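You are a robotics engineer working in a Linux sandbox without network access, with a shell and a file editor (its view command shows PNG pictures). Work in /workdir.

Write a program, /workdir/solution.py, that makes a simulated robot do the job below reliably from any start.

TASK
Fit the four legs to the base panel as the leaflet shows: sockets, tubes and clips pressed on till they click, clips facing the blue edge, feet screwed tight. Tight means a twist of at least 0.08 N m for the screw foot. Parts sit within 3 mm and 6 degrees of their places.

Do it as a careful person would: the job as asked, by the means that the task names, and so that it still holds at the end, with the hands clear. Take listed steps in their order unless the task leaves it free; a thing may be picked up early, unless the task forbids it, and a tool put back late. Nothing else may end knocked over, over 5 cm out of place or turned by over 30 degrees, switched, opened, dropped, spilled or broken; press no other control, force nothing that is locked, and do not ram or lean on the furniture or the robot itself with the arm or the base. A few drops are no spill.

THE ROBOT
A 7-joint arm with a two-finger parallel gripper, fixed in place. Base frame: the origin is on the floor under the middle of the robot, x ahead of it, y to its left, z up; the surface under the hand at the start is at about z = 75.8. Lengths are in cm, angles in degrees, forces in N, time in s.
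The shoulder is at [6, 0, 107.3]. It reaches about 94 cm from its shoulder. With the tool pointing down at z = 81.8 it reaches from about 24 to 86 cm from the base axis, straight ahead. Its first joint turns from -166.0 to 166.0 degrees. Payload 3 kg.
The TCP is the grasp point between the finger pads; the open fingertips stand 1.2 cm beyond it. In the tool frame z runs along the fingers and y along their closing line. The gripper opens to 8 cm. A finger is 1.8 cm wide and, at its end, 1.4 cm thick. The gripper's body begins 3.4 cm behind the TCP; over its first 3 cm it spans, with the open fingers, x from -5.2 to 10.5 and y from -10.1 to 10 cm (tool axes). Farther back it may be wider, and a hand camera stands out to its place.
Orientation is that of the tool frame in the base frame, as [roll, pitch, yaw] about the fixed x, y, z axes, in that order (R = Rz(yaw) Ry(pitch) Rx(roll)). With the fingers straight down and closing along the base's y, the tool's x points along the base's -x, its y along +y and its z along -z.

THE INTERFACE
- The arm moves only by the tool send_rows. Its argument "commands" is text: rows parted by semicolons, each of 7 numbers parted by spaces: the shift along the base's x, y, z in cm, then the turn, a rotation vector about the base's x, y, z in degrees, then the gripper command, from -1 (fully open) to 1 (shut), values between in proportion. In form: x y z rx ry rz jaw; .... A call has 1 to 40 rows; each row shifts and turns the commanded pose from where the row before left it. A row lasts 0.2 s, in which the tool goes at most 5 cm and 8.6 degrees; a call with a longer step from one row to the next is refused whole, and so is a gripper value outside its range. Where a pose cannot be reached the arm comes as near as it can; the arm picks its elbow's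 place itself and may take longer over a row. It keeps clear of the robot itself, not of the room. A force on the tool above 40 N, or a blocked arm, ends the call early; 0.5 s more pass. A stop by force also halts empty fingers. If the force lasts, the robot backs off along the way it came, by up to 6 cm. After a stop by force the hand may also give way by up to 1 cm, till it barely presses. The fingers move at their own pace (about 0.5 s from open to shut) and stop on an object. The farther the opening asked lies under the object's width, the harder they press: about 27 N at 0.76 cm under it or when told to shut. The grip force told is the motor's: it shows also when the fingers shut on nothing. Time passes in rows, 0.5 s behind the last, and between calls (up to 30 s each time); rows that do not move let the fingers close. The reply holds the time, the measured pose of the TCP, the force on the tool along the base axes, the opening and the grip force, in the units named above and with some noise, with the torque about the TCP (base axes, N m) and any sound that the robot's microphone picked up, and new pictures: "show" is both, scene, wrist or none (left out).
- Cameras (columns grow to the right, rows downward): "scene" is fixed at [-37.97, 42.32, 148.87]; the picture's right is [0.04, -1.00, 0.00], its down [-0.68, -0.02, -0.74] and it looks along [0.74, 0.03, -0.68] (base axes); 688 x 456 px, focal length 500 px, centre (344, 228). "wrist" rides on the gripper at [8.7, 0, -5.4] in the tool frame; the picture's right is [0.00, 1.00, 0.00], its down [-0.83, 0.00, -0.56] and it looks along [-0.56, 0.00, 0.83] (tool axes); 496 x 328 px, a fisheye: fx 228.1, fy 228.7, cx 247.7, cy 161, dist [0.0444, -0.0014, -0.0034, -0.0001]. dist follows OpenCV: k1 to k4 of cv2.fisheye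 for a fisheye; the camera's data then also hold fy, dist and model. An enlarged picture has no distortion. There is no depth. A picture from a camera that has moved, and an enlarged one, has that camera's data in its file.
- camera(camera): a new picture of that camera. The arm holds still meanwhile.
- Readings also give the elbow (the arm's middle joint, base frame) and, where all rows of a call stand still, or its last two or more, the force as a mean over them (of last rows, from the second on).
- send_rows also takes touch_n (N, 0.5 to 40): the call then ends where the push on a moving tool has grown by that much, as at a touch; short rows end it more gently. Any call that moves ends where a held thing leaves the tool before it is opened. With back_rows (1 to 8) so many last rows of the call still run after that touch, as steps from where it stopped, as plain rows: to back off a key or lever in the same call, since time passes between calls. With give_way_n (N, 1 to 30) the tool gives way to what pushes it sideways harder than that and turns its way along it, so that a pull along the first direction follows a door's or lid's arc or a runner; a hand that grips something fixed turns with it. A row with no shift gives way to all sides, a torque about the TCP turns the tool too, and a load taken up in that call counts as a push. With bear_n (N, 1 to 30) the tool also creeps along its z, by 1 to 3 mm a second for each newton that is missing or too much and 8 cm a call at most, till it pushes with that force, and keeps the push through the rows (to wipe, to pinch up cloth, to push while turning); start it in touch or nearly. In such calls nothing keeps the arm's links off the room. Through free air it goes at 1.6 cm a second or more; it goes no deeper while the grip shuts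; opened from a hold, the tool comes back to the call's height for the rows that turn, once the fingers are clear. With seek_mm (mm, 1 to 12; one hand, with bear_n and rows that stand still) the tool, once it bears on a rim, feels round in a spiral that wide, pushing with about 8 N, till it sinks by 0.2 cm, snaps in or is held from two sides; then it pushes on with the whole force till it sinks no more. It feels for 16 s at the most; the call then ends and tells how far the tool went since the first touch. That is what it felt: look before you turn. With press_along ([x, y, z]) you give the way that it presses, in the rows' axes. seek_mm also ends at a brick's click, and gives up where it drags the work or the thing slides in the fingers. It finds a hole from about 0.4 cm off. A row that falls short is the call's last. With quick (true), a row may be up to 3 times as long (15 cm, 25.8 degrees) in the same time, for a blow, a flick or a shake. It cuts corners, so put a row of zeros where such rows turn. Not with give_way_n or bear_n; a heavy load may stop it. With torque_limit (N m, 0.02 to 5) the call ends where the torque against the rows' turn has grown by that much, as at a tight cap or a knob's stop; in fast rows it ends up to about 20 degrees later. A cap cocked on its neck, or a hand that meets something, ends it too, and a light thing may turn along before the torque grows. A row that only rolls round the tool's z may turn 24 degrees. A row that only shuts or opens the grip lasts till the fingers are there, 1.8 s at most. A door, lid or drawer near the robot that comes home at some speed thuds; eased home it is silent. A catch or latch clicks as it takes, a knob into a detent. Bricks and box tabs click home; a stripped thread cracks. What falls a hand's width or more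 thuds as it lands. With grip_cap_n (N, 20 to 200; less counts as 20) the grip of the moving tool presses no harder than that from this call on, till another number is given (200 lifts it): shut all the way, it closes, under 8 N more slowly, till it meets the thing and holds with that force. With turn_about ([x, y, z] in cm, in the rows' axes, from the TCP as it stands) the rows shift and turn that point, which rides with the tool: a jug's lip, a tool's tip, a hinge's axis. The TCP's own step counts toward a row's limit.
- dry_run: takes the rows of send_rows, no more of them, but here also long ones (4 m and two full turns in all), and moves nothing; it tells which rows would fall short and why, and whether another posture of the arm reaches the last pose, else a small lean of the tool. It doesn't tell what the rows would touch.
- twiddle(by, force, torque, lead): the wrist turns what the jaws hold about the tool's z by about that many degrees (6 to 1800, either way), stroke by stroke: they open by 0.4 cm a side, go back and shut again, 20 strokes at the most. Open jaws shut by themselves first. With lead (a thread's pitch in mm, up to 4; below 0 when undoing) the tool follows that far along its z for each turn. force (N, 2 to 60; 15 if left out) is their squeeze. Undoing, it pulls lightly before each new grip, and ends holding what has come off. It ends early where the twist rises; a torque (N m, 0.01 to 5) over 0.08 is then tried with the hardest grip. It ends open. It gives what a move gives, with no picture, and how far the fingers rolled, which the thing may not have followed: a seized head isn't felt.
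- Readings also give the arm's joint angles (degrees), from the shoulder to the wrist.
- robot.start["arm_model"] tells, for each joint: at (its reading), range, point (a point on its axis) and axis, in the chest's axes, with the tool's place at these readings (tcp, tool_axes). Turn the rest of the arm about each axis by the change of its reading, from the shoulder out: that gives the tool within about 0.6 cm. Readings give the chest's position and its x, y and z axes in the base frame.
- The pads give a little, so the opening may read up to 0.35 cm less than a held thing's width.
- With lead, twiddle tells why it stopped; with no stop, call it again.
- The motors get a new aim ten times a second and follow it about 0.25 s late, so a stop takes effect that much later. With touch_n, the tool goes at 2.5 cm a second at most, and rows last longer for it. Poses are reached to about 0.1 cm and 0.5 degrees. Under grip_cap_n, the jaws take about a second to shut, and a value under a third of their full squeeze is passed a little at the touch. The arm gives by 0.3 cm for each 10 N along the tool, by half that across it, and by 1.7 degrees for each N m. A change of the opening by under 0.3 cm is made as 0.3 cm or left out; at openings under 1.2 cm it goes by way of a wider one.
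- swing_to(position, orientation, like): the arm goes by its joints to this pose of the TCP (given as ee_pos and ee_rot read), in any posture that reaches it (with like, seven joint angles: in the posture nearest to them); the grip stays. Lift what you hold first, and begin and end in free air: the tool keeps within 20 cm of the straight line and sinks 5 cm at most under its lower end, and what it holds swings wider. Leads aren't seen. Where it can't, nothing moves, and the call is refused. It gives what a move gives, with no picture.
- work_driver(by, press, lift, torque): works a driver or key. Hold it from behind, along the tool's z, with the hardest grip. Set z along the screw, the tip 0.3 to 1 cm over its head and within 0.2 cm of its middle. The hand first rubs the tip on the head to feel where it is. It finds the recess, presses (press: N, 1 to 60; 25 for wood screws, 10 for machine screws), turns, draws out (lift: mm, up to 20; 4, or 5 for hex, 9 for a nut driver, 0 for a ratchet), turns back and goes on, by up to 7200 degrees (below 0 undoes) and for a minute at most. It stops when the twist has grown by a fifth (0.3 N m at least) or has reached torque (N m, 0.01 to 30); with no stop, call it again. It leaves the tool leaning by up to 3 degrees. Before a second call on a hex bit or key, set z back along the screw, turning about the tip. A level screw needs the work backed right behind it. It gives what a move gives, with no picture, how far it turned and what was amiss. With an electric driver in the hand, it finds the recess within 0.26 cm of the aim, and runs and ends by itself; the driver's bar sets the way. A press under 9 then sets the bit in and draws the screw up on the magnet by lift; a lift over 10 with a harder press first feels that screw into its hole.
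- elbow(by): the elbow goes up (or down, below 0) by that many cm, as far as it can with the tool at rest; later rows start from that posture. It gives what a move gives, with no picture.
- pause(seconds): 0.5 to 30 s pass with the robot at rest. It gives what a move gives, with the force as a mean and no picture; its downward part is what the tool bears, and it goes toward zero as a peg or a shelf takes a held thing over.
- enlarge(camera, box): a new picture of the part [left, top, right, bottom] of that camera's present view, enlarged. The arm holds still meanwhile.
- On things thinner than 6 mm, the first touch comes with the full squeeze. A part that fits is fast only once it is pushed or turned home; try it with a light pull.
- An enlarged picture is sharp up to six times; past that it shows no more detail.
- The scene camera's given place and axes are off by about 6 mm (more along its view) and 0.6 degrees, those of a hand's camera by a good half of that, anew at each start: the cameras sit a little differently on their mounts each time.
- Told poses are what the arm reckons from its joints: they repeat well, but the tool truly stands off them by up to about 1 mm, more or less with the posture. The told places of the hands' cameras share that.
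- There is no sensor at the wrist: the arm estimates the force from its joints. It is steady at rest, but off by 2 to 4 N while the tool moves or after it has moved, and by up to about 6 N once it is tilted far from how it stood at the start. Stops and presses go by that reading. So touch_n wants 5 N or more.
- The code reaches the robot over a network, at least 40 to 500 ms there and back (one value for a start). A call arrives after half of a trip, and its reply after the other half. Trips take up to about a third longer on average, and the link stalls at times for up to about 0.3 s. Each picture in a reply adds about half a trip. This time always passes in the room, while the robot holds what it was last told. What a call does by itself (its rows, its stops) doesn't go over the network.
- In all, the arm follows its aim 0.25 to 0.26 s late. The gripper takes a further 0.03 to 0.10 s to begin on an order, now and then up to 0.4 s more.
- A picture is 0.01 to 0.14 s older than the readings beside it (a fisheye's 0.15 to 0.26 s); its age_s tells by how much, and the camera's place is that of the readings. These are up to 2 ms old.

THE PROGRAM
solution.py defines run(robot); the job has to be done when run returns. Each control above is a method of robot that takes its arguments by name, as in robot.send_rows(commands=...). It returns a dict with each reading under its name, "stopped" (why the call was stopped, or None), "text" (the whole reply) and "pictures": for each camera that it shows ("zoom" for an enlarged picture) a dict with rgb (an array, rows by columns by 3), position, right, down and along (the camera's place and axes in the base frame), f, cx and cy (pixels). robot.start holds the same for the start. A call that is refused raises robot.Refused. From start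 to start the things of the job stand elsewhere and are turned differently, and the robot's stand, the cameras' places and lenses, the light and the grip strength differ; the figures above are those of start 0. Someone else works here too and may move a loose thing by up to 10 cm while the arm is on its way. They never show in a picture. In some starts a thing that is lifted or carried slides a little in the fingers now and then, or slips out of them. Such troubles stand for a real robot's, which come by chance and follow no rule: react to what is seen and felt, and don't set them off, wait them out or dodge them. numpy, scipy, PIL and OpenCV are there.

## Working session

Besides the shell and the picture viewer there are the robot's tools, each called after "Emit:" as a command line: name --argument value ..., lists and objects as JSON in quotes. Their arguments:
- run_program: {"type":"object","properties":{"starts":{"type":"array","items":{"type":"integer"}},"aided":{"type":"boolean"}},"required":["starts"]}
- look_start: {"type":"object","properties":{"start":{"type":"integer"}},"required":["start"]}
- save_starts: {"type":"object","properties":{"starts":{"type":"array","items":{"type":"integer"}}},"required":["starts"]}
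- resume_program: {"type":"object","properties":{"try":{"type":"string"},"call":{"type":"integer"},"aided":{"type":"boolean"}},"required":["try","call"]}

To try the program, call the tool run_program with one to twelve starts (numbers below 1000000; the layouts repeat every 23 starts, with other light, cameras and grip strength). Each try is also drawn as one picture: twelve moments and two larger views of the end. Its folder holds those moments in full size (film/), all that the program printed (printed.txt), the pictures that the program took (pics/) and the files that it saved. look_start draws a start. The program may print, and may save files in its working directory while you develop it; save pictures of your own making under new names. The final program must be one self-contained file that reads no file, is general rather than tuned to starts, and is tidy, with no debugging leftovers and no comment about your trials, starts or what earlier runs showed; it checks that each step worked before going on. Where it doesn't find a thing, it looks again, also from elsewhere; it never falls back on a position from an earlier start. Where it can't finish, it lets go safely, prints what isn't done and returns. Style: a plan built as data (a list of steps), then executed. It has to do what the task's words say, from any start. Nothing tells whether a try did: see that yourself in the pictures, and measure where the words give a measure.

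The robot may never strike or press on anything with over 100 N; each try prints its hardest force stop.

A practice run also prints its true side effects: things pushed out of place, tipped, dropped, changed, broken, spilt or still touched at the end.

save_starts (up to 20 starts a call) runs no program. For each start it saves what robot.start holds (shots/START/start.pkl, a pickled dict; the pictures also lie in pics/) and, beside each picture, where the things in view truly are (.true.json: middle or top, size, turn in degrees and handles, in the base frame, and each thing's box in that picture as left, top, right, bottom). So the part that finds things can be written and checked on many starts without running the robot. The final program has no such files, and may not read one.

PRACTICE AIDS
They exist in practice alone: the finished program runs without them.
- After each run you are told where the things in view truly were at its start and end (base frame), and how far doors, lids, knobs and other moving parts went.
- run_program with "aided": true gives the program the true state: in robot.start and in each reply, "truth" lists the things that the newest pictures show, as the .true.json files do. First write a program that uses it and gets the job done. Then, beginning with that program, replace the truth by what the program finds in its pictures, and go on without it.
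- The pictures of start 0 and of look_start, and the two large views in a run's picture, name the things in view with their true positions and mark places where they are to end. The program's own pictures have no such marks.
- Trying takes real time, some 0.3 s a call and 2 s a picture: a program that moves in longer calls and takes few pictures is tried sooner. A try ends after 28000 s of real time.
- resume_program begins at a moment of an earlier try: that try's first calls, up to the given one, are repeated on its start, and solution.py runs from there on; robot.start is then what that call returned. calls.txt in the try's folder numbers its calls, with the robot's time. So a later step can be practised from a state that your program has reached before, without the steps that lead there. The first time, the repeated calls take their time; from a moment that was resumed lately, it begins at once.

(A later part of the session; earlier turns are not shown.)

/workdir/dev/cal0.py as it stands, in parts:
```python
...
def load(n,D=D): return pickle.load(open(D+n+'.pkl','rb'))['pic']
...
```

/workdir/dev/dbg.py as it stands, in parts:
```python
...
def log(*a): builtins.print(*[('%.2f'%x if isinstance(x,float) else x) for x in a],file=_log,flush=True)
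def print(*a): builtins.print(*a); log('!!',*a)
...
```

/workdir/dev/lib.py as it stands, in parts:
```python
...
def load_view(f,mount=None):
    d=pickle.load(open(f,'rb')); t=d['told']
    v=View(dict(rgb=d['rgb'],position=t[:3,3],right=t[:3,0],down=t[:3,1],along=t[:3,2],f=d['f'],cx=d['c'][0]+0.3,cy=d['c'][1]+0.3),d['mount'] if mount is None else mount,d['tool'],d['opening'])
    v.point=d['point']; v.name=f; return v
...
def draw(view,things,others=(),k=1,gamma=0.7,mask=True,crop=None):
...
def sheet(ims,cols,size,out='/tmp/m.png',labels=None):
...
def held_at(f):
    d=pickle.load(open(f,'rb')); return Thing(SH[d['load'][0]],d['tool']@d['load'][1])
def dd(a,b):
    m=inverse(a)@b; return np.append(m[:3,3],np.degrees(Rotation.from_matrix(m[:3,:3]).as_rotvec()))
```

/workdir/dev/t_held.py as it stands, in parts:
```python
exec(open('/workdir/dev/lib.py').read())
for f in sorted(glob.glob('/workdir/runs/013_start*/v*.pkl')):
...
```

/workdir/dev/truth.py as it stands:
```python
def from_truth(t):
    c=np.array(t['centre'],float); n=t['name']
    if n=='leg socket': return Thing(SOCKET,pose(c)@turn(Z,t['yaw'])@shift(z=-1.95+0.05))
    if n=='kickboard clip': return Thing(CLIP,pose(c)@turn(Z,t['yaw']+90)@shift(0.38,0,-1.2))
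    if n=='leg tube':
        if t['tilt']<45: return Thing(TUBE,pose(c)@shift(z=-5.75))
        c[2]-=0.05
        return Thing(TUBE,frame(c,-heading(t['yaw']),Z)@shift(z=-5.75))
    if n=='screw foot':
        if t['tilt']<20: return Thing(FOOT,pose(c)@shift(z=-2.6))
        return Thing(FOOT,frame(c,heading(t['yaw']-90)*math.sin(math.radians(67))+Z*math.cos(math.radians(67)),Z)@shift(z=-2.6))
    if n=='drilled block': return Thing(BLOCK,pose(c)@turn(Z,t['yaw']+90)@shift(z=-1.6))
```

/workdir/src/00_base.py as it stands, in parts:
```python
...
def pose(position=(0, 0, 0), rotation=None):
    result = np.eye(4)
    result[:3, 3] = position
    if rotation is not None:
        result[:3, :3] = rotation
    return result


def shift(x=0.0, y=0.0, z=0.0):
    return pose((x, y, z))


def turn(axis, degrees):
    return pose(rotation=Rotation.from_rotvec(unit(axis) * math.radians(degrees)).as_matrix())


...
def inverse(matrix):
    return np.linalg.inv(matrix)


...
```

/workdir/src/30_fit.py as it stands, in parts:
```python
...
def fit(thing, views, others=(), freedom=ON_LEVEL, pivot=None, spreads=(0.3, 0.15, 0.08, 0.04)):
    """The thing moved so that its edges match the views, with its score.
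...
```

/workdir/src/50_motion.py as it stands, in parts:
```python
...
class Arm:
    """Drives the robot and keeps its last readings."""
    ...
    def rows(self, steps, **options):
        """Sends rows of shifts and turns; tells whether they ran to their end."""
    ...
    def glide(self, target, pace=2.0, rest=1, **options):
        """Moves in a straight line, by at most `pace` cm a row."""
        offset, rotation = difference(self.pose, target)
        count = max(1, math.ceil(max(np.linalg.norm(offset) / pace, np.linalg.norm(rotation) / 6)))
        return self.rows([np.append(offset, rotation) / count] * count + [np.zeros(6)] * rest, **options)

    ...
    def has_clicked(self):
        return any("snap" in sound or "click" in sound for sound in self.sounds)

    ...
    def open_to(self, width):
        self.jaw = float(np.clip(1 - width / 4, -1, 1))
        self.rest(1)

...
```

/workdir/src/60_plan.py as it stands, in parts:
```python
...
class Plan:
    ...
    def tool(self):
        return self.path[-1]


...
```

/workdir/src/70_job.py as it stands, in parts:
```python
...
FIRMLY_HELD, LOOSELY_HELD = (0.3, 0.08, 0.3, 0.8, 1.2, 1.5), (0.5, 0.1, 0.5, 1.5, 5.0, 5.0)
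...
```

```bash
cd /workdir && grep -n -B8 -A14 'see_load 391' runs/014_start23/log.txt | cut -c1-180; grep -h confirm runs/014_*/log.txt | grep -E '0\.[34][0-9]' | cut -c1-150 | head; python - <<'E'
exec(open('/workdir/dev/lib.py').read())
f='runs/014_start23/v0391.pkl'; v=load_view(f); h=held_at(f)
a=fit(h,[v],(),FIRMLY_HELD,v.tool,(0.4,0.25,0.15,0.08,0.04)); print(a.score,dd(v.tool,a.pose@inverse(h.pose)@v.tool))
res=[]
for x,z,an in [(0,0,0)]+[s for size in (1,-1,2,-2) for s in size*np.diag([.6,.6,10])]:
    g=replace(h,pose=v.tool@shift(x,0,z)@turn(Y,an)@inverse(v.tool)@h.pose); r=fit(g,[v],(),LOOSELY_HELD,v.tool,(0.4,0.25,0.15,0.08,0.04)); res.append(r); print((x,z,an),'%.2f'%r.score,dd(v.tool,r.pose@inverse(h.pose)@v.tool))
b=max(res,key=lambda r:r.score)
sheet([draw(v,[],crop=(h.middle,5),k=2),draw(v,[a],crop=(h.middle,5),k=2),draw(v,[b],crop=(h.middle,5),k=2)],3,500)
E
```

```text
485-took w 4.10
486-    386 send_ 635.30 [77.99, 25.96, 79.3] [-179.9, 0.1, -89.8] F [1.0, 0.7, 1.1] w 4.10 q    
487-set_down [46.72 32.51 77.  ] 1
488-    387 swing 636.60 [77.92, 25.97, 90.39] [-179.9, 0.1, -89.8] F [1.2, 1.0, -0.8] w 4.10 q [18, 51, 2, 66, -2, 63, -70] dq 0.5  
489-    388 swing 639.20 [55.36, 28.14, 92.36] [-179.8, 0.0, -154.2] F [1.0, -1.0, -1.2] w 4.10 q [30, 15, 0, 123, 0, 43, 4] dq 1.0  
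490-    389 swing 641.80 [46.3, 32.89, 81.08] [-179.8, 0.0, 140.1] F [1.7, 2.6, -0.4] w 4.10 q [39, 23, 0, 133, 0, 25, 79] dq 0.4  
491-    390 send_ 643.00 [46.42, 32.76, 81.1] [179.8, -0.2, 140.2] F [-0.6, 0.7, -1.1] w 4.10 q    
492-    391 picture [46.8 32.5 80.5] 6.50
493:see_load 391 score 0.64 tcp moved [-0.21  0.02 -1.01] [ 0.3 21.3 -0.7] TRUE-est [ 0.13 -0.09 -0.87] yaw 51.0 tilt 0
494-    392 send_ 645.30 [46.45, 32.79, 77.95] [179.3, 21.6, 138.8] F [-0.1, -2.3, 8.7] w 4.10 q    
495-    393 send_ 646.50 [46.48, 32.78, 77.93] [179.3, 20.9, 139.4] F [-0.3, -0.9, 17.2] w 4.10 q    
496-    394 send_ 647.80 [46.51, 32.74, 77.9] [179.4, 21.1, 139.0] F [-1.4, -3.4, 25.0] w 4.10 q    
497-    395 send_ 649.10 [46.63, 32.52, 77.6] [179.5, 21.4, 138.8] F [1.5, -0.7, -1.7] w 4.09 q   {'touch_n': 9} stopped in row 4: the force on the tool changed by as much as was a
498-    396 send_ 650.40 [46.51, 32.6, 77.58] [179.9, 21.5, 139.1] F [1.4, 0.9, -0.7] w 4.09 q    
499-    397 send_ 652.00 [46.37, 32.7, 77.28] [179.9, 21.4, 139.6] F [1.3, 0.1, 1.1] w 4.09 q   {'touch_n': 9} stopped in row 5: the force on the tool changed by as much as was ask
500-    398 send_ 653.20 [46.44, 32.58, 77.29] [179.9, 21.4, 139.5] F [1.1, 0.3, 0.7] w 4.09 q    
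501-    399 send_ 654.30 [46.44, 32.61, 77.29] [179.9, 21.4, 139.5] F [3.0, 2.5, 0.5] w 4.09 q   {'touch_n': 9} stopped in row 2: the force on the tool changed by as much as was as
502-    400 send_ 655.50 [46.45, 32.61, 77.29] [179.9, 21.4, 139.5] F [2.9, 2.1, 1.2] w 4.09 q    
503-    401 send_ 656.80 [46.44, 32.59, 77.31] [179.5, 21.1, 139.4] F [-0.3, 0.0, -0.5] w 4.09 q   {'touch_n': 9} stopped in row 3: the force on the tool changed by as much as was 
504-    402 send_ 658.00 [46.45, 32.59, 77.31] [179.5, 21.2, 139.4] F [0.2, -0.0, -0.0] w 4.09 q    
505-    403 send_ 659.20 [46.46, 32.58, 77.31] [179.5, 21.1, 139.0] F [1.6, 0.8, 0.7] w 4.09 q   {'touch_n': 9} stopped in row 3: the force on the tool changed by as much as was as
506-    404 send_ 660.40 [46.45, 32.59, 77.32] [179.3, 21.5, 139.0] F [1.8, -0.3, -0.5] w 4.09 q    
507-    405 send_ 661.40 [46.44, 32.6, 77.34] [179.3, 21.5, 139.0] F [1.5, 0.0, -0.4] w 6.08 q    
confirm 239 score 0.78 off [-0.32 -0.08  0.1 ] [ 2.6  0.2 -0. ] TRUE-goal [-0.25 -0.23  0.1 ] yaw 4.0 tilt 3
confirm 204 score 0.68 off [-0.42 -0.01  0.03] [ 2.2  0.6 -0. ] TRUE-goal [-0.47 -0.01  0.21] yaw 91.0 tilt 4
0.5468626524093367 [-0.    0.02  0.01 -0.05  0.33  0.11]
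(0, 0, 0) 0.54 [ 0.01  0.01  0.01 -0.17  0.27  0.31]
(np.float64(0.6), np.float64(0.0), np.float64(0.0)) 0.54 [ 0.03  0.01 -0.01 -0.27  0.29  0.12]
(np.float64(0.0), np.float64(0.6), np.float64(0.0)) 0.55 [-0.01  0.02  0.02 -0.15  0.23  0.02]
(np.float64(0.0), np.float64(0.0), np.float64(10.0)) 0.55 [ 0.01  0.02  0.01 -0.04  0.73 -0.02]
(np.float64(-0.6), np.float64(-0.0), np.float64(-0.0)) 0.54 [-0.01  0.01  0.02 -0.14  0.16  0.24]
(np.float64(-0.0), np.float64(-0.6), np.float64(-0.0)) 0.53 [ 0.02  0.01 -0.01 -0.27  0.09  0.2 ]
(np.float64(-0.0), np.float64(-0.0), np.float64(-10.0)) 0.51 [-0.04  0.01  0.01 -0.02 -1.9   0.13]
(np.float64(1.2), np.float64(0.0), np.float64(0.0)) 0.54 [ 0.04  0.01 -0.02 -0.25  0.28  0.26]
(np.float64(0.0), np.float64(1.2), np.float64(0.0)) 0.55 [-0.02  0.02  0.03 -0.09  0.27 -0.14]
(np.float64(0.0), np.float64(0.0), np.float64(20.0)) 0.64 [-0.21  0.02 -1.01  0.33 21.28 -0.67]
(np.float64(-1.2), np.float64(-0.0), np.float64(-0.0)) 0.54 [-0.05  0.01  0.04  0.   -0.12  0.09]
(np.float64(-0.0), np.float64(-1.2), np.float64(-0.0)) 0.12 [-0.25  0.06 -1.51  0.43  2.32  0.14]
(np.float64(-0.0), np.float64(-0.0), np.float64(-20.0)) 0.31 [  0.29   0.01   0.13  -0.05 -16.44   2.23]
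```

View /tmp/m.png

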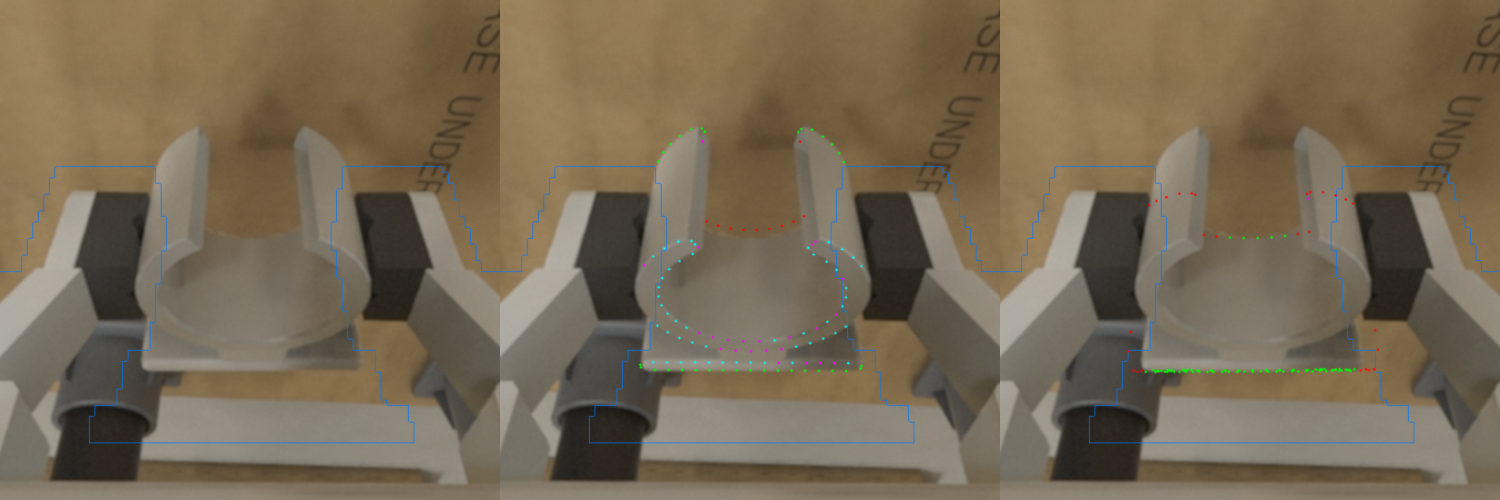

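```bash
cd /workdir && grep -B28 'confirm 204' runs/014_start34/log.txt | cut -c1-170 | sed 's/ q  *$//'; grep -B20 'confirm 239' runs/014_start23/log.txt | cut -c1-170| sed 's/ q  *$//'; for s in 23 27 28 30 34 36; do awk '/== tube/,/== clip/' runs/014_start$s/log.txt | grep -E '^(take|confirm)' | sed -E 's/take tube \[[^]]*\]//; s/cost.*//; s/confirm.*TRUE-goal//; s/yaw [-0-9.]*//' | tr '\n' ' '; echo; done
```

```text
    180 swing 300.40 [63.16, 19.99, 89.12] [-54.2, -89.8, 144.4] F [1.2, -2.6, 2.2] w 3.08 q [44, 61, -9, 72, -56, 113, -42] dq 0.3  
    181 send_ 301.60 [63.16, 20.0, 88.94] [174.0, -89.9, -84.1] F [1.2, -2.8, 2.2] w 3.08
    182 picture [63.2 20.  85.5] 8.00
see_load 182 score 0.66 tcp moved [-0.06  0.03  0.06] [-0.   0.7  0.3] TRUE-est [ 0.05  0.19 -0.03] yaw 90.0 tilt 1
bore 182 11.50 1.06
aim offset [0. 0.]
    183 send_ 303.30 [63.2, 20.09, 88.5] [153.9, -89.4, -64.0] F [1.3, -2.3, 3.1] w 3.08
    184 send_ 306.10 [63.17, 20.1, 86.11] [148.4, -88.9, -58.6] F [2.0, -2.4, 4.0] w 3.04 q   {'touch_n': 9} 
    185 send_ 307.40 [63.18, 20.1, 85.97] [149.0, -88.9, -59.1] F [1.4, -2.0, 4.0] w 3.04
    186 send_ 308.60 [63.17, 20.08, 85.82] [148.2, -89.0, -58.4] F [0.8, -2.1, 4.0] w 3.04
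    187 send_ 309.90 [63.19, 20.09, 85.73] [150.8, -88.9, -61.0] F [0.8, -2.0, 6.5] w 3.04
    188 send_ 311.20 [63.21, 20.09, 85.72] [151.8, -89.0, -62.0] F [0.4, -2.0, 10.7] w 3.04
    189 send_ 312.40 [63.23, 20.09, 85.71] [148.5, -89.0, -58.6] F [-0.6, -2.2, 15.2] w 3.04
    190 send_ 313.70 [63.27, 20.08, 85.7] [147.0, -89.0, -57.2] F [-0.9, -2.2, 18.2] w 3.04
    191 send_ 314.90 [63.27, 20.1, 85.69] [145.6, -89.2, -55.8] F [-0.9, -3.2, 20.7] w 3.04
    192 send_ 316.20 [63.24, 20.05, 85.58] [154.2, -89.3, -64.4] F [-1.6, -3.9, 23.6] w 3.04 q    heard: snap
    193 send_ 317.40 [63.21, 20.02, 85.58] [162.8, -89.2, -73.0] F [2.6, -3.0, 7.8] w 3.04
    194 send_ 318.90 [63.2, 20.02, 85.58] [164.5, -89.2, -74.7] F [1.7, -2.1, 3.9] w 5.05
    195 send_ 321.10 [63.14, 26.14, 85.5] [134.5, -89.0, -44.8] F [0.0, -2.3, 3.8] w 5.05
    196 picture [63.2 20.  82.1] 8.00
    197 swing 322.70 [63.14, 26.18, 90.49] [136.8, -89.0, -47.1] F [1.0, -2.0, 2.0] w 5.05 q [48, 69, -10, 55, -55, 121, -50] dq 0.3  
    198 swing 324.30 [64.52, 20.12, 96.92] [159.4, -40.0, -86.5] F [1.3, -1.3, -0.6] w 5.05 q [30, 42, -4, 72, -23, 102, -57] dq 0.7  
    199 swing 326.00 [65.69, 17.68, 96.34] [167.2, 3.2, -114.3] F [-0.3, 0.6, 0.0] w 5.05 q [12, 24, 2, 101, 11, 64, -58] dq 0.9  
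    200 send_ 326.90 [65.69, 17.68, 96.35] [167.2, 3.2, -114.2] F [-0.5, 0.6, 0.1] w 5.05
    201 picture [63.2 20.  82.1] 8.00
    202 swing 329.20 [66.48, 21.07, 96.39] [167.1, 3.1, -54.3] F [-0.3, -1.5, 0.1] w 5.05 q [20, 30, -1, 90, 0, 73, -106] dq 0.5  
    203 send_ 330.10 [66.47, 21.06, 96.36] [167.2, 3.1, -54.5] F [-0.2, -1.9, -0.1] w 5.05
    204 picture [63.2 20.  82.1] 8.00
confirm 204 score 0.68 off [-0.42 -0.01  0.03] [ 2.2  0.6 -0. ] TRUE-goal [-0.47 -0.01  0.21] yaw 91.0 tilt 4
see_load 222 score 0.69 tcp moved [0.02 0.06 0.04] [-0.   0.2  0. ] TRUE-est [-0.07 -0.02 -0.03] yaw 4.0 tilt 0
bore 222 11.50 1.17
aim offset [0. 0.]
    223 send_ 356.50 [65.91, 30.42, 88.36] [138.1, -89.6, 166.8] F [-4.9, -0.5, 0.1] w 3.04
    224 send_ 357.70 [65.93, 30.52, 88.44] [137.3, -89.6, 167.6] F [-5.4, 0.6, -0.2] w 3.04
    225 send_ 360.60 [65.9, 30.43, 86.07] [159.9, -89.9, 145.3] F [-2.4, 1.0, 1.9] w 3.04 q   {'touch_n': 9} 
    226 send_ 361.80 [65.9, 30.43, 85.89] [-158.6, -89.8, 103.9] F [-3.5, 0.8, 0.3] w 3.04
    227 send_ 363.10 [65.9, 30.48, 85.8] [-153.9, -89.8, 99.1] F [-3.7, 0.2, -0.6] w 3.04
    228 send_ 364.30 [65.9, 30.44, 85.71] [-154.2, -89.8, 99.4] F [-3.5, 0.4, 4.6] w 3.04
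    229 send_ 365.50 [65.92, 30.45, 85.7] [-138.9, -89.8, 84.2] F [-4.0, -0.5, 7.1] w 3.04
    230 send_ 366.80 [65.93, 30.42, 85.7] [40.6, -90.0, -95.3] F [-4.9, 0.2, 10.5] w 3.04
    231 send_ 368.00 [65.99, 30.47, 85.67] [-131.3, -89.9, 76.6] F [-5.7, -1.0, 13.1] w 3.04
    232 send_ 369.20 [65.95, 30.46, 85.62] [127.4, -89.9, 177.8] F [-4.0, 0.1, 16.0] w 3.04
    233 send_ 370.50 [65.97, 30.49, 85.6] [119.6, -89.9, -174.3] F [-4.6, -0.1, 18.9] w 3.04
    234 send_ 371.70 [65.96, 30.49, 85.59] [103.5, -89.8, -158.2] F [-4.4, 0.0, 20.1] w 3.04
    235 send_ 372.90 [65.93, 30.55, 85.47] [-84.5, -90.0, 29.9] F [-7.0, -0.5, 22.4] w 3.04 q    heard: snap
    236 send_ 374.20 [65.92, 30.55, 85.47] [106.1, -89.9, -160.7] F [-3.7, 1.5, 8.4] w 3.04
    237 send_ 376.10 [65.92, 30.55, 85.46] [111.0, -89.9, -165.7] F [-4.0, 0.4, 1.3] w 5.15
    238 send_ 378.30 [69.37, 25.53, 85.15] [-98.4, -89.5, 43.7] F [-3.5, 0.7, 1.6] w 5.15
    239 picture [66.  30.5 82.1] 8.00
confirm 239 score 0.78 off [-0.32 -0.08  0.1 ] [ 2.6  0.2 -0. ] TRUE-goal [-0.25 -0.23  0.1 ] yaw 4.0 tilt 3
 (9.2, 90, 0)   [-0.04  0.05  0.  ]  tilt 0  (9.2, 90, 0)   [-0.25 -0.23  0.1 ]  tilt 3  (9.2, 90, 0)   [-0.04  0.05  0.  ]  tilt 0  (10.9, 90, 0.6)   (9.2, 90, 0)   [-0.06  0.06  0.  ]  tilt 0 
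 (9.2, 90, 0)   [ 0.15  0.01 -0.  ]  tilt 1  (8.2, 90, 0)   [ 0.01 -0.09 -0.  ]  tilt 0  (9.2, 90, 0)   [-0.07 -0.08 -0.  ]  tilt 0  (8.2, 115, 0.6)   (9.2, 90, 0)   [ 0.   -0.09 -0.  ]  tilt 0 
 (9.2, 90, 0)   [-0.08  0.02 -0.  ]  tilt 0  (8.2, 90, 0)   [ 0.01  0.03 -0.  ]  tilt 0 take foot [ 0.69 65.76 76.57] (0, 0)   (9.2, 90, 0)   [-0.08  0.01 -0.  ]  tilt 0  (1.3, 115, 0.6)   (9.2, 90, 0)   [ 0.01  0.03 -0.  ]  tilt 0 
 (8.2, 90, 0)   [0.02 0.02 0.01]  tilt 0  (5.5, 90, 0)   [0.02 0.02 0.01]  tilt 0  (7.0, 90, 0)   [0.02 0.02 0.01]  tilt 0  (10.2, -78, 0)   [ 0.02 -0.08  0.01]  tilt 1 
 (9.2, 90, 0)   [-0.47 -0.01  0.21]  tilt 4  (9.2, 55, 0)   [ 0.01 -0.01  0.01]  tilt 0  (5.5, 90, 0)   [0.03 0.   0.01]  tilt 0  (9.2, 90, 0)   [-0.09 -0.1   0.01]  tilt 1 
 (5.5, 90, 0)   (9.2, 90, 0)   [ 0.04  0.06 -0.  ]  tilt 1  (9.2, 90, 0)   [-0.03  0.06 -0.  ]  tilt 0  (10.2, 90, 0.6)   (9.2, 90, 0)   [-0.06  0.05 -0.  ]  tilt 0  (10.9, -45, 0.6)   (9.2, 90, 0)   [-0.03  0.05 -0.  ]  tilt 0 
```

```bash
cd /workdir && python - <<'E'
exec(open('/workdir/dev/lib.py').read())
for run,P,lo in (('014_start34',(63.2,20),170),('014_start23',(65.9,30.5),215)):
    last=None
    for f in sorted(glob.glob(f'runs/{run}/v*.pkl')):
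        n=int(f[-8:-4]); d=pickle.load(open(f,'rb'))
        if n<lo or not d['truth']: continue
        l=[(t['name'][-6:],t['centre'],t['tilt']) for t in d['truth'] if np.hypot(*(np.array(t['centre'][:2])-P))<1.5]
        if l and l!=last: print(run,n,l); last=l
E
grep -E '^==' runs/014_start34/log.txt | tr '\n' ' '; grep -n 'snap' runs/014_start34/log.txt | cut -c1-30 | tr '\n' ' '; grep -n 'snap' runs/014_start23/log.txt | cut -c1-30 | tr '\n' ' '; grep -h heard runs/014_*/log.txt | sed 's/.*heard/heard/' | sort | uniq -c
```

```text
014_start34 170 [('socket', [63.2, 20.0, 76.7], 0)]
014_start34 182 [('socket', [63.2, 20.0, 76.7], 0), ('g tube', [63.2, 20.1, 85.4], 1)]
014_start34 196 [('socket', [63.1, 20.0, 76.8], 4), ('g tube', [62.7, 20.0, 82.3], 4)]
014_start34 400 [('socket', [63.1, 20.0, 76.8], 4), ('g tube', [62.7, 20.0, 82.3], 4), ('w foot', [63.1, 20.1, 91.6], 0)]
014_start34 411 [('socket', [63.2, 20.0, 76.7], 0), ('g tube', [63.2, 20.0, 82.2], 0), ('w foot', [63.2, 20.0, 88.6], 0)]
014_start34 424 [('socket', [63.2, 20.0, 76.7], 0), ('g tube', [63.2, 20.0, 82.2], 0), ('w foot', [63.3, 20.0, 87.7], 0)]
014_start23 222 [('socket', [65.9, 30.5, 76.7], 0), ('g tube', [65.9, 30.6, 85.6], 0)]
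014_start23 239 [('socket', [65.8, 30.5, 76.8], 3), ('g tube', [65.7, 30.3, 82.2], 3)]
014_start23 482 [('socket', [65.8, 30.5, 76.8], 3), ('g tube', [65.7, 30.3, 82.2], 3), ('w foot', [66.0, 30.6, 91.5], 0)]
014_start23 488 [('socket', [65.9, 30.5, 76.8], 1), ('g tube', [65.9, 30.5, 82.2], 1), ('w foot', [65.8, 30.4, 88.7], 1)]
014_start23 503 [('socket', [65.9, 30.5, 76.7], 0), ('g tube', [65.9, 30.5, 82.2], 0), ('w foot', [65.9, 30.5, 87.8], 0)]
== socket 0 T 148.07 == socket 1 T 207.16 == socket 2 T 247.63 == socket 3 T 290.91 == tube 0 T 334.40 == tube 1 T 394.06 == tube 2 T 445.54 == tube 3 T 505.73 == clip 2 T 560.00 == clip 3 T 606.42 == foot 0 T 671.31 == screw 0 == foot 1 T 792.00 == screw 1 == foot 2 T 918.49 == screw 2 == foot 3 T 1029.02 == screw 3 79:    71 send_ 129.90 [63.22, 113:    98 send_ 173.30 [63.21 150:    128 send_ 218.70 [46.8 187:    158 send_ 263.40 [46.7 231:    192 send_ 316.20 [63.2 281:    232 send_ 376.90 [63.2 333:    272 send_ 445.10 [46.7 374:    303 send_ 496.10 [46.8 410:    332 send_ 542.50 [46.1 470:    380 send_ 623.50 [46.2 76:    68 send_ 118.50 [44.64, 115:    100 send_ 166.30 [65.9 151:    129 send_ 208.40 [33.0 187:    158 send_ 254.40 [54.3 230:    191 send_ 305.40 [44.6 288:    235 send_ 372.90 [65.9 337:    272 send_ 435.40 [33.2 402:    324 send_ 531.80 [54.2 467:    372 send_ 605.10 [33.6 539:    432 send_ 706.60 [54.5      58 heard: snap
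```

```bash
cd /workdir && sed -n '188,197p' runs/014_start34/calls.txt; for s in 23 27 28 30 34 36; do awk '/== tube/,/== clip/' runs/014_start$s/log.txt | grep -A3 snap | awk '/^    /{printf "%s%s ", (p? sprintf("%.1f",$3-p):""), ($0~/snap/?"|":""); p=$3} /^--/{p=0; printf " ;; "}'; echo; done
cat > dev/probe2.py <<'E'
def run(robot):
    import pickle as pk
    st=dict(robot.start); full=pk.load(open('/workdir/shots/11/start.pkl','rb'))
    for k in ('arm_model','pictures'): st.setdefault(k,full[k])
    class Rb:
        start=st; Refused=robot.Refused
        def __getattr__(s,n): return getattr(robot,n)
    arm=Arm(Rb()); arm.jaw=1.0
    def see(tag):
        r=robot.camera(camera='wrist')
        log(tag,arm.reply['ft_torque'],[(t['name'][-6:],t['centre'],t['tilt']) for t in r['truth'] if np.hypot(*(np.array(t['centre'][:2])-(63.2,20)))<1.5])
    see('before')
    for i in range(3):
        arm.rows([[0, 0, -0.15, 0, 0, 0], np.zeros(6), np.zeros(6)]); see('pressed')
        if arm.has_clicked(): break
    arm.rows([[0, 0, 0.03 * max(arm.force[2] - 3.1 - 2, 0), 0, 0, 0], np.zeros(6), np.zeros(6)]); see('eased')
    arm.open_to(5.1); see('open')
    for i in range(3):
        arm.glide(arm.pose@shift(z=-2),1.0); see('back')
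E
dev/mk dev/probe2.py
```

```text
188 309.9 s send_rows
189 311.2 s send_rows
190 312.4 s send_rows
191 313.7 s send_rows
192 314.9 s send_rows
193 316.2 s send_rows
194 317.4 s send_rows
195 318.9 s send_rows
196 321.1 s send_rows
197 321.3 s enlarge
| 1.2 1.5 2.2  ;; | 1.3 1.9 2.2  ;; | 1.3 1.0 2.3  ;; | 1.2 1.4 2.3 
| 1.6 1.9 2.4  ;; | 1.5 1.9 2.6  ;; | 1.7 1.4 2.4  ;; | 1.6 1.9 2.6 
| 1.3 1.6 2.1  ;; | 1.3 2.0 2.1  ;; | 1.4 1.5 2.4  ;; | 1.4 1.1 2.2 
| 1.4 2.1 2.2  ;; | 1.4 1.1 2.2  ;; | 1.3 1.2 2.2  ;; | 1.3 1.2 2.2 
| 1.2 1.5 2.2  ;; | 1.2 1.5 2.0  ;; | 1.2 1.1 2.1  ;; | 1.3 1.0 2.0 
| 1.3 1.5 2.3  ;; | 1.3 1.9 2.0  ;; | 1.3 1.1 2.0  ;; | 1.3 1.4 2.1 
```

Emit:
resume_program --try "014_start34" --call 192 --aided true

```text
start 34: the program ran to its end; ended at 325 s after 13 calls; force stops 0; side effects: none; picture: runs/016_start34/film.png
truly, at the start (base frame, cm): leg socket middle [42.0, 57.1, 75.9], turned -170.0 degrees; leg socket middle [43.1, -19.0, 75.9], turned 111.0 degrees; leg socket middle [52.4, 32.6, 75.9], turned -51.0 degrees; leg socket middle [71.0, -43.3, 75.9], turned 124.0 degrees; leg tube middle [75.4, 39.6, 75.6], turned 177.0 degrees; leg tube middle [74.9, -25.4, 75.6], turned -127.0 degrees; leg tube middle [79.0, 31.3, 75.6], turned 172.0 degrees; leg tube middle [50.3, -17.1, 79.7], turned 164.0 degrees; kickboard clip middle [62.6, 35.5, 75.2], turned 87.0 degrees; kickboard clip middle [62.3, -21.1, 75.2], turned -92.0 degrees; screw foot middle [39.9, 32.4, 76.6], turned -159.0 degrees; screw foot middle [41.8, -42.2, 76.6], turned 125.0 degrees; screw foot middle [62.6, 54.7, 76.6], turned 29.0 degrees; screw foot middle [50.7, -43.5, 76.6], turned -89.0 degrees
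truly, at the end (base frame, cm): leg socket middle [63.1, 20.0, 76.8], turned 90.0 degrees; leg socket middle [46.8, -10.0, 76.7], turned 0.0 degrees; leg socket middle [63.2, -10.0, 76.7], turned 90.0 degrees; leg socket middle [46.8, 20.0, 76.7], turned 180.0 degrees; leg tube middle [75.4, 39.6, 75.6], turned 177.0 degrees; leg tube middle [74.9, -25.4, 75.6], turned -127.0 degrees; leg tube middle [62.8, 20.0, 82.2], turned 91.0 degrees; leg tube middle [50.3, -17.1, 79.7], turned 164.0 degrees; kickboard clip middle [62.3, -21.1, 75.2], turned -92.0 degrees; screw foot middle [39.9, 32.4, 76.6], turned -159.0 degrees; screw foot middle [41.8, -42.2, 76.6], turned 125.0 degrees; screw foot middle [62.6, 54.7, 76.6], turned 29.0 degrees; screw foot middle [50.7, -43.5, 76.6], turned -89.0 degrees; drilled block middle [52.5, 43.5, 75.6], turned -90.0 degrees; leaflet middle [91.6, 4.3, 87.3], turned -90.0 degrees
```

```bash
cd /workdir && cut -c1-190 runs/016_start34/log.txt
```

```text
before [0.55, -0.09, 0.18] [('socket', [63.2, 20.0, 76.7], 0), ('g tube', [63.3, 20.1, 82.2], 1)]
    1 send_ 316.40 [63.22, 20.03, 85.58] [157.8, -89.2, -68.0] F [-1.6, -3.3, 22.8] w 3.04 q    heard: snap
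pressed [0.62, -0.04, 0.18] [('socket', [63.2, 20.0, 76.7], 0), ('g tube', [63.2, 20.0, 82.1], 0)]
    2 send_ 317.90 [63.2, 20.01, 85.58] [161.9, -89.2, -72.1] F [1.2, -4.0, 10.0] w 3.04 q    
eased [0.65, -0.22, 0.12] [('socket', [63.2, 20.0, 76.7], 0), ('g tube', [63.2, 20.0, 82.1], 0)]
    3 send_ 319.60 [63.19, 20.01, 85.58] [163.6, -89.2, -73.8] F [1.9, -2.5, 3.8] w 5.05 q    
open [0.68, -0.19, 0.0] [('socket', [63.1, 20.0, 76.8], 3), ('g tube', [62.8, 20.0, 82.2], 3)]
    4 send_ 321.10 [63.19, 22.08, 85.45] [163.3, -89.2, -73.5] F [0.2, -2.6, 2.6] w 5.05 q    
back [0.31, -0.09, 0.04] [('socket', [63.1, 20.0, 76.8], 3), ('g tube', [62.8, 20.0, 82.2], 3)]
    5 send_ 322.50 [63.21, 24.09, 85.47] [163.0, -89.2, -73.3] F [1.8, -3.3, 3.3] w 5.05 q    
back [0.58, -0.2, 0.03] [('socket', [63.1, 20.0, 76.8], 3), ('g tube', [62.8, 20.0, 82.2], 3)]
    6 send_ 324.20 [63.21, 26.13, 85.51] [162.3, -89.2, -72.6] F [1.0, -4.8, 2.9] w 5.05 q    
back [0.42, -0.06, 0.16] [('socket', [63.1, 20.0, 76.8], 3), ('g tube', [62.8, 20.0, 82.2], 3)]
```

```bash
cd /workdir && python - <<'E'
s=open('dev/probe2.py').read()
s=s[:s.index("    arm.open_to(5.1)")]+'''    log(robot.camera(camera='wrist')['truth'][0]); log(arm.reply['text'])
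    for i in range(9):
        arm.rows([[0, 0, 0.12, 0, 0, 0], np.zeros(6), np.zeros(6)]); see('pull')
'''
open('dev/probe3.py','w').write(s)
E
dev/mk dev/probe3.py
```

```text
(no output)
```

Emit:
resume_program --try "014_start34" --call 192 --aided true

```text
start 34: the program ran to its end; ended at 332 s after 24 calls; force stops 0; side effects: ul tube2 is still touched; picture: runs/017_start34/film.png
truly, at the start (base frame, cm): leg socket middle [42.0, 57.1, 75.9], turned -170.0 degrees; leg socket middle [43.1, -19.0, 75.9], turned 111.0 degrees; leg socket middle [52.4, 32.6, 75.9], turned -51.0 degrees; leg socket middle [71.0, -43.3, 75.9], turned 124.0 degrees; leg tube middle [75.4, 39.6, 75.6], turned 177.0 degrees; leg tube middle [74.9, -25.4, 75.6], turned -127.0 degrees; leg tube middle [79.0, 31.3, 75.6], turned 172.0 degrees; leg tube middle [50.3, -17.1, 79.7], turned 164.0 degrees; kickboard clip middle [62.6, 35.5, 75.2], turned 87.0 degrees; kickboard clip middle [62.3, -21.1, 75.2], turned -92.0 degrees; screw foot middle [39.9, 32.4, 76.6], turned -159.0 degrees; screw foot middle [41.8, -42.2, 76.6], turned 125.0 degrees; screw foot middle [62.6, 54.7, 76.6], turned 29.0 degrees; screw foot middle [50.7, -43.5, 76.6], turned -89.0 degrees
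truly, at the end (base frame, cm): leg socket middle [63.2, 20.0, 76.9], turned 90.0 degrees; leg socket middle [46.8, -10.0, 76.7], turned 0.0 degrees; leg socket middle [63.2, -10.0, 76.7], turned 90.0 degrees; leg socket middle [46.8, 20.0, 76.7], turned 180.0 degrees; leg tube middle [75.4, 39.6, 75.6], turned 177.0 degrees; leg tube middle [74.9, -25.4, 75.6], turned -127.0 degrees; leg tube middle [63.2, 20.0, 82.3], turned 91.0 degrees; leg tube middle [50.3, -17.1, 79.7], turned 164.0 degrees; kickboard clip middle [62.6, 35.5, 75.2], turned 87.0 degrees; kickboard clip middle [62.3, -21.1, 75.2], turned -92.0 degrees; screw foot middle [39.9, 32.4, 76.6], turned -159.0 degrees; screw foot middle [62.6, 54.7, 76.6], turned 29.0 degrees; screw foot middle [50.7, -43.5, 76.6], turned -89.0 degrees; drilled block middle [52.5, 43.5, 75.6], turned -90.0 degrees; leaflet middle [91.6, 4.3, 87.3], turned -90.0 degrees
```

```bash
cd /workdir && cut -c1-260 runs/017_start34/log.txt
```

```text
before [0.55, -0.09, 0.18] [('socket', [63.2, 20.0, 76.7], 0), ('g tube', [63.3, 20.1, 82.2], 1)]
    1 send_ 316.40 [63.23, 20.04, 85.58] [154.3, -89.3, -64.5] F [-1.9, -4.4, 23.1] w 3.04 q    heard: snap
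pressed [0.62, 0.0, 0.1] [('socket', [63.2, 20.0, 76.7], 0), ('g tube', [63.2, 20.0, 82.1], 0)]
    2 send_ 317.90 [63.21, 20.01, 85.58] [160.8, -89.2, -71.1] F [1.6, -4.0, 9.4] w 3.04 q    
eased [0.64, -0.17, 0.01] [('socket', [63.2, 20.0, 76.7], 0), ('g tube', [63.2, 20.0, 82.1], 0)]
{'name': 'leg socket', 'centre': [63.2, 20.0, 76.7], 'size': [5.6, 5.6, 3.9], 'yaw': 90.0, 'tilt': 0, 'foot_top_z': [74.7, 78.6]}
clock: 317.9
ee_pos: [63.21, 20.01, 85.58]
ee_rot: [160.8, -89.2, -71.1]
force: [1.4, -3.9, 9.5]
mean force: [1.58, -3.96, 9.38]
ft_torque: [0.64, -0.17, 0.01]
gripper_width: 3.04
grip_force: 27.4
joint angles: [43.7, 65.7, -8.7, 68.4, -54.7, 112.7, -41.8]
elbow: [30.11, 21.3, 112.91]
joints allow a turn about the tool's z of: [190.0, -170.0]
chest position: [-0.02, -0.02, 107.28]
chest axes: [[1.0, 0.0, 0.0001], [0.0, 1.0, 0.0001], [-0.0001, -0.0001, 1.0]]
    3 send_ 319.50 [63.21, 20.01, 85.58] [159.7, -89.2, -69.9] F [1.0, -4.5, 5.1] w 3.04 q    
pull [0.61, -0.2, 0.07] [('socket', [63.2, 20.0, 76.7], 0), ('g tube', [63.2, 20.0, 82.1], 0)]
    4 send_ 321.00 [63.2, 20.01, 85.58] [164.6, -89.2, -74.8] F [4.7, -3.6, 1.6] w 3.04 q    
pull [0.57, -0.29, 0.01] [('socket', [63.2, 20.0, 76.7], 0), ('g tube', [63.2, 20.0, 82.1], 0)]
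    5 send_ 322.40 [63.21, 20.01, 85.58] [159.6, -89.2, -69.8] F [2.8, -4.6, -0.9] w 3.04 q    
pull [0.51, -0.32, 0.06] [('socket', [63.2, 20.0, 76.7], 0), ('g tube', [63.2, 20.0, 82.1], 0)]
    6 send_ 323.90 [63.19, 20.01, 85.58] [167.1, -89.2, -77.3] F [5.7, -3.3, -4.3] w 3.04 q    
pull [0.51, -0.38, 0.01] [('socket', [63.2, 20.0, 76.7], 0), ('g tube', [63.2, 20.0, 82.1], 0)]
    7 send_ 325.40 [63.2, 20.02, 85.59] [159.5, -89.2, -69.7] F [4.4, -4.1, -6.4] w 3.04 q    
pull [0.45, -0.41, 0.0] [('socket', [63.2, 20.0, 76.7], 0), ('g tube', [63.2, 20.0, 82.1], 0)]
    8 send_ 326.90 [63.18, 20.04, 85.6] [154.8, -89.2, -65.0] F [4.8, -4.1, -11.0] w 3.04 q    
pull [0.45, -0.45, 0.04] [('socket', [63.2, 20.0, 76.7], 0), ('g tube', [63.2, 20.0, 82.1], 0)]
    9 send_ 328.40 [63.2, 20.02, 85.63] [151.0, -89.1, -61.2] F [4.4, -3.4, -13.1] w 3.04 q    
pull [0.45, -0.4, 0.07] [('socket', [63.2, 20.0, 76.7], 0), ('g tube', [63.2, 20.0, 82.1], 0)]
    10 send_ 329.90 [63.14, 20.04, 85.74] [156.0, -89.1, -66.2] F [4.6, -3.3, -13.2] w 3.04 q    
pull [0.42, -0.55, 0.08] [('socket', [63.2, 20.0, 76.8], 0), ('g tube', [63.2, 20.0, 82.2], 0)]
    11 send_ 331.40 [63.15, 20.03, 85.84] [152.8, -89.0, -63.0] F [5.0, -3.0, -13.8] w 3.04 q    
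pull [0.36, -0.47, -0.03] [('socket', [63.2, 20.0, 76.9], 0), ('g tube', [63.2, 20.0, 82.3], 0)]
```

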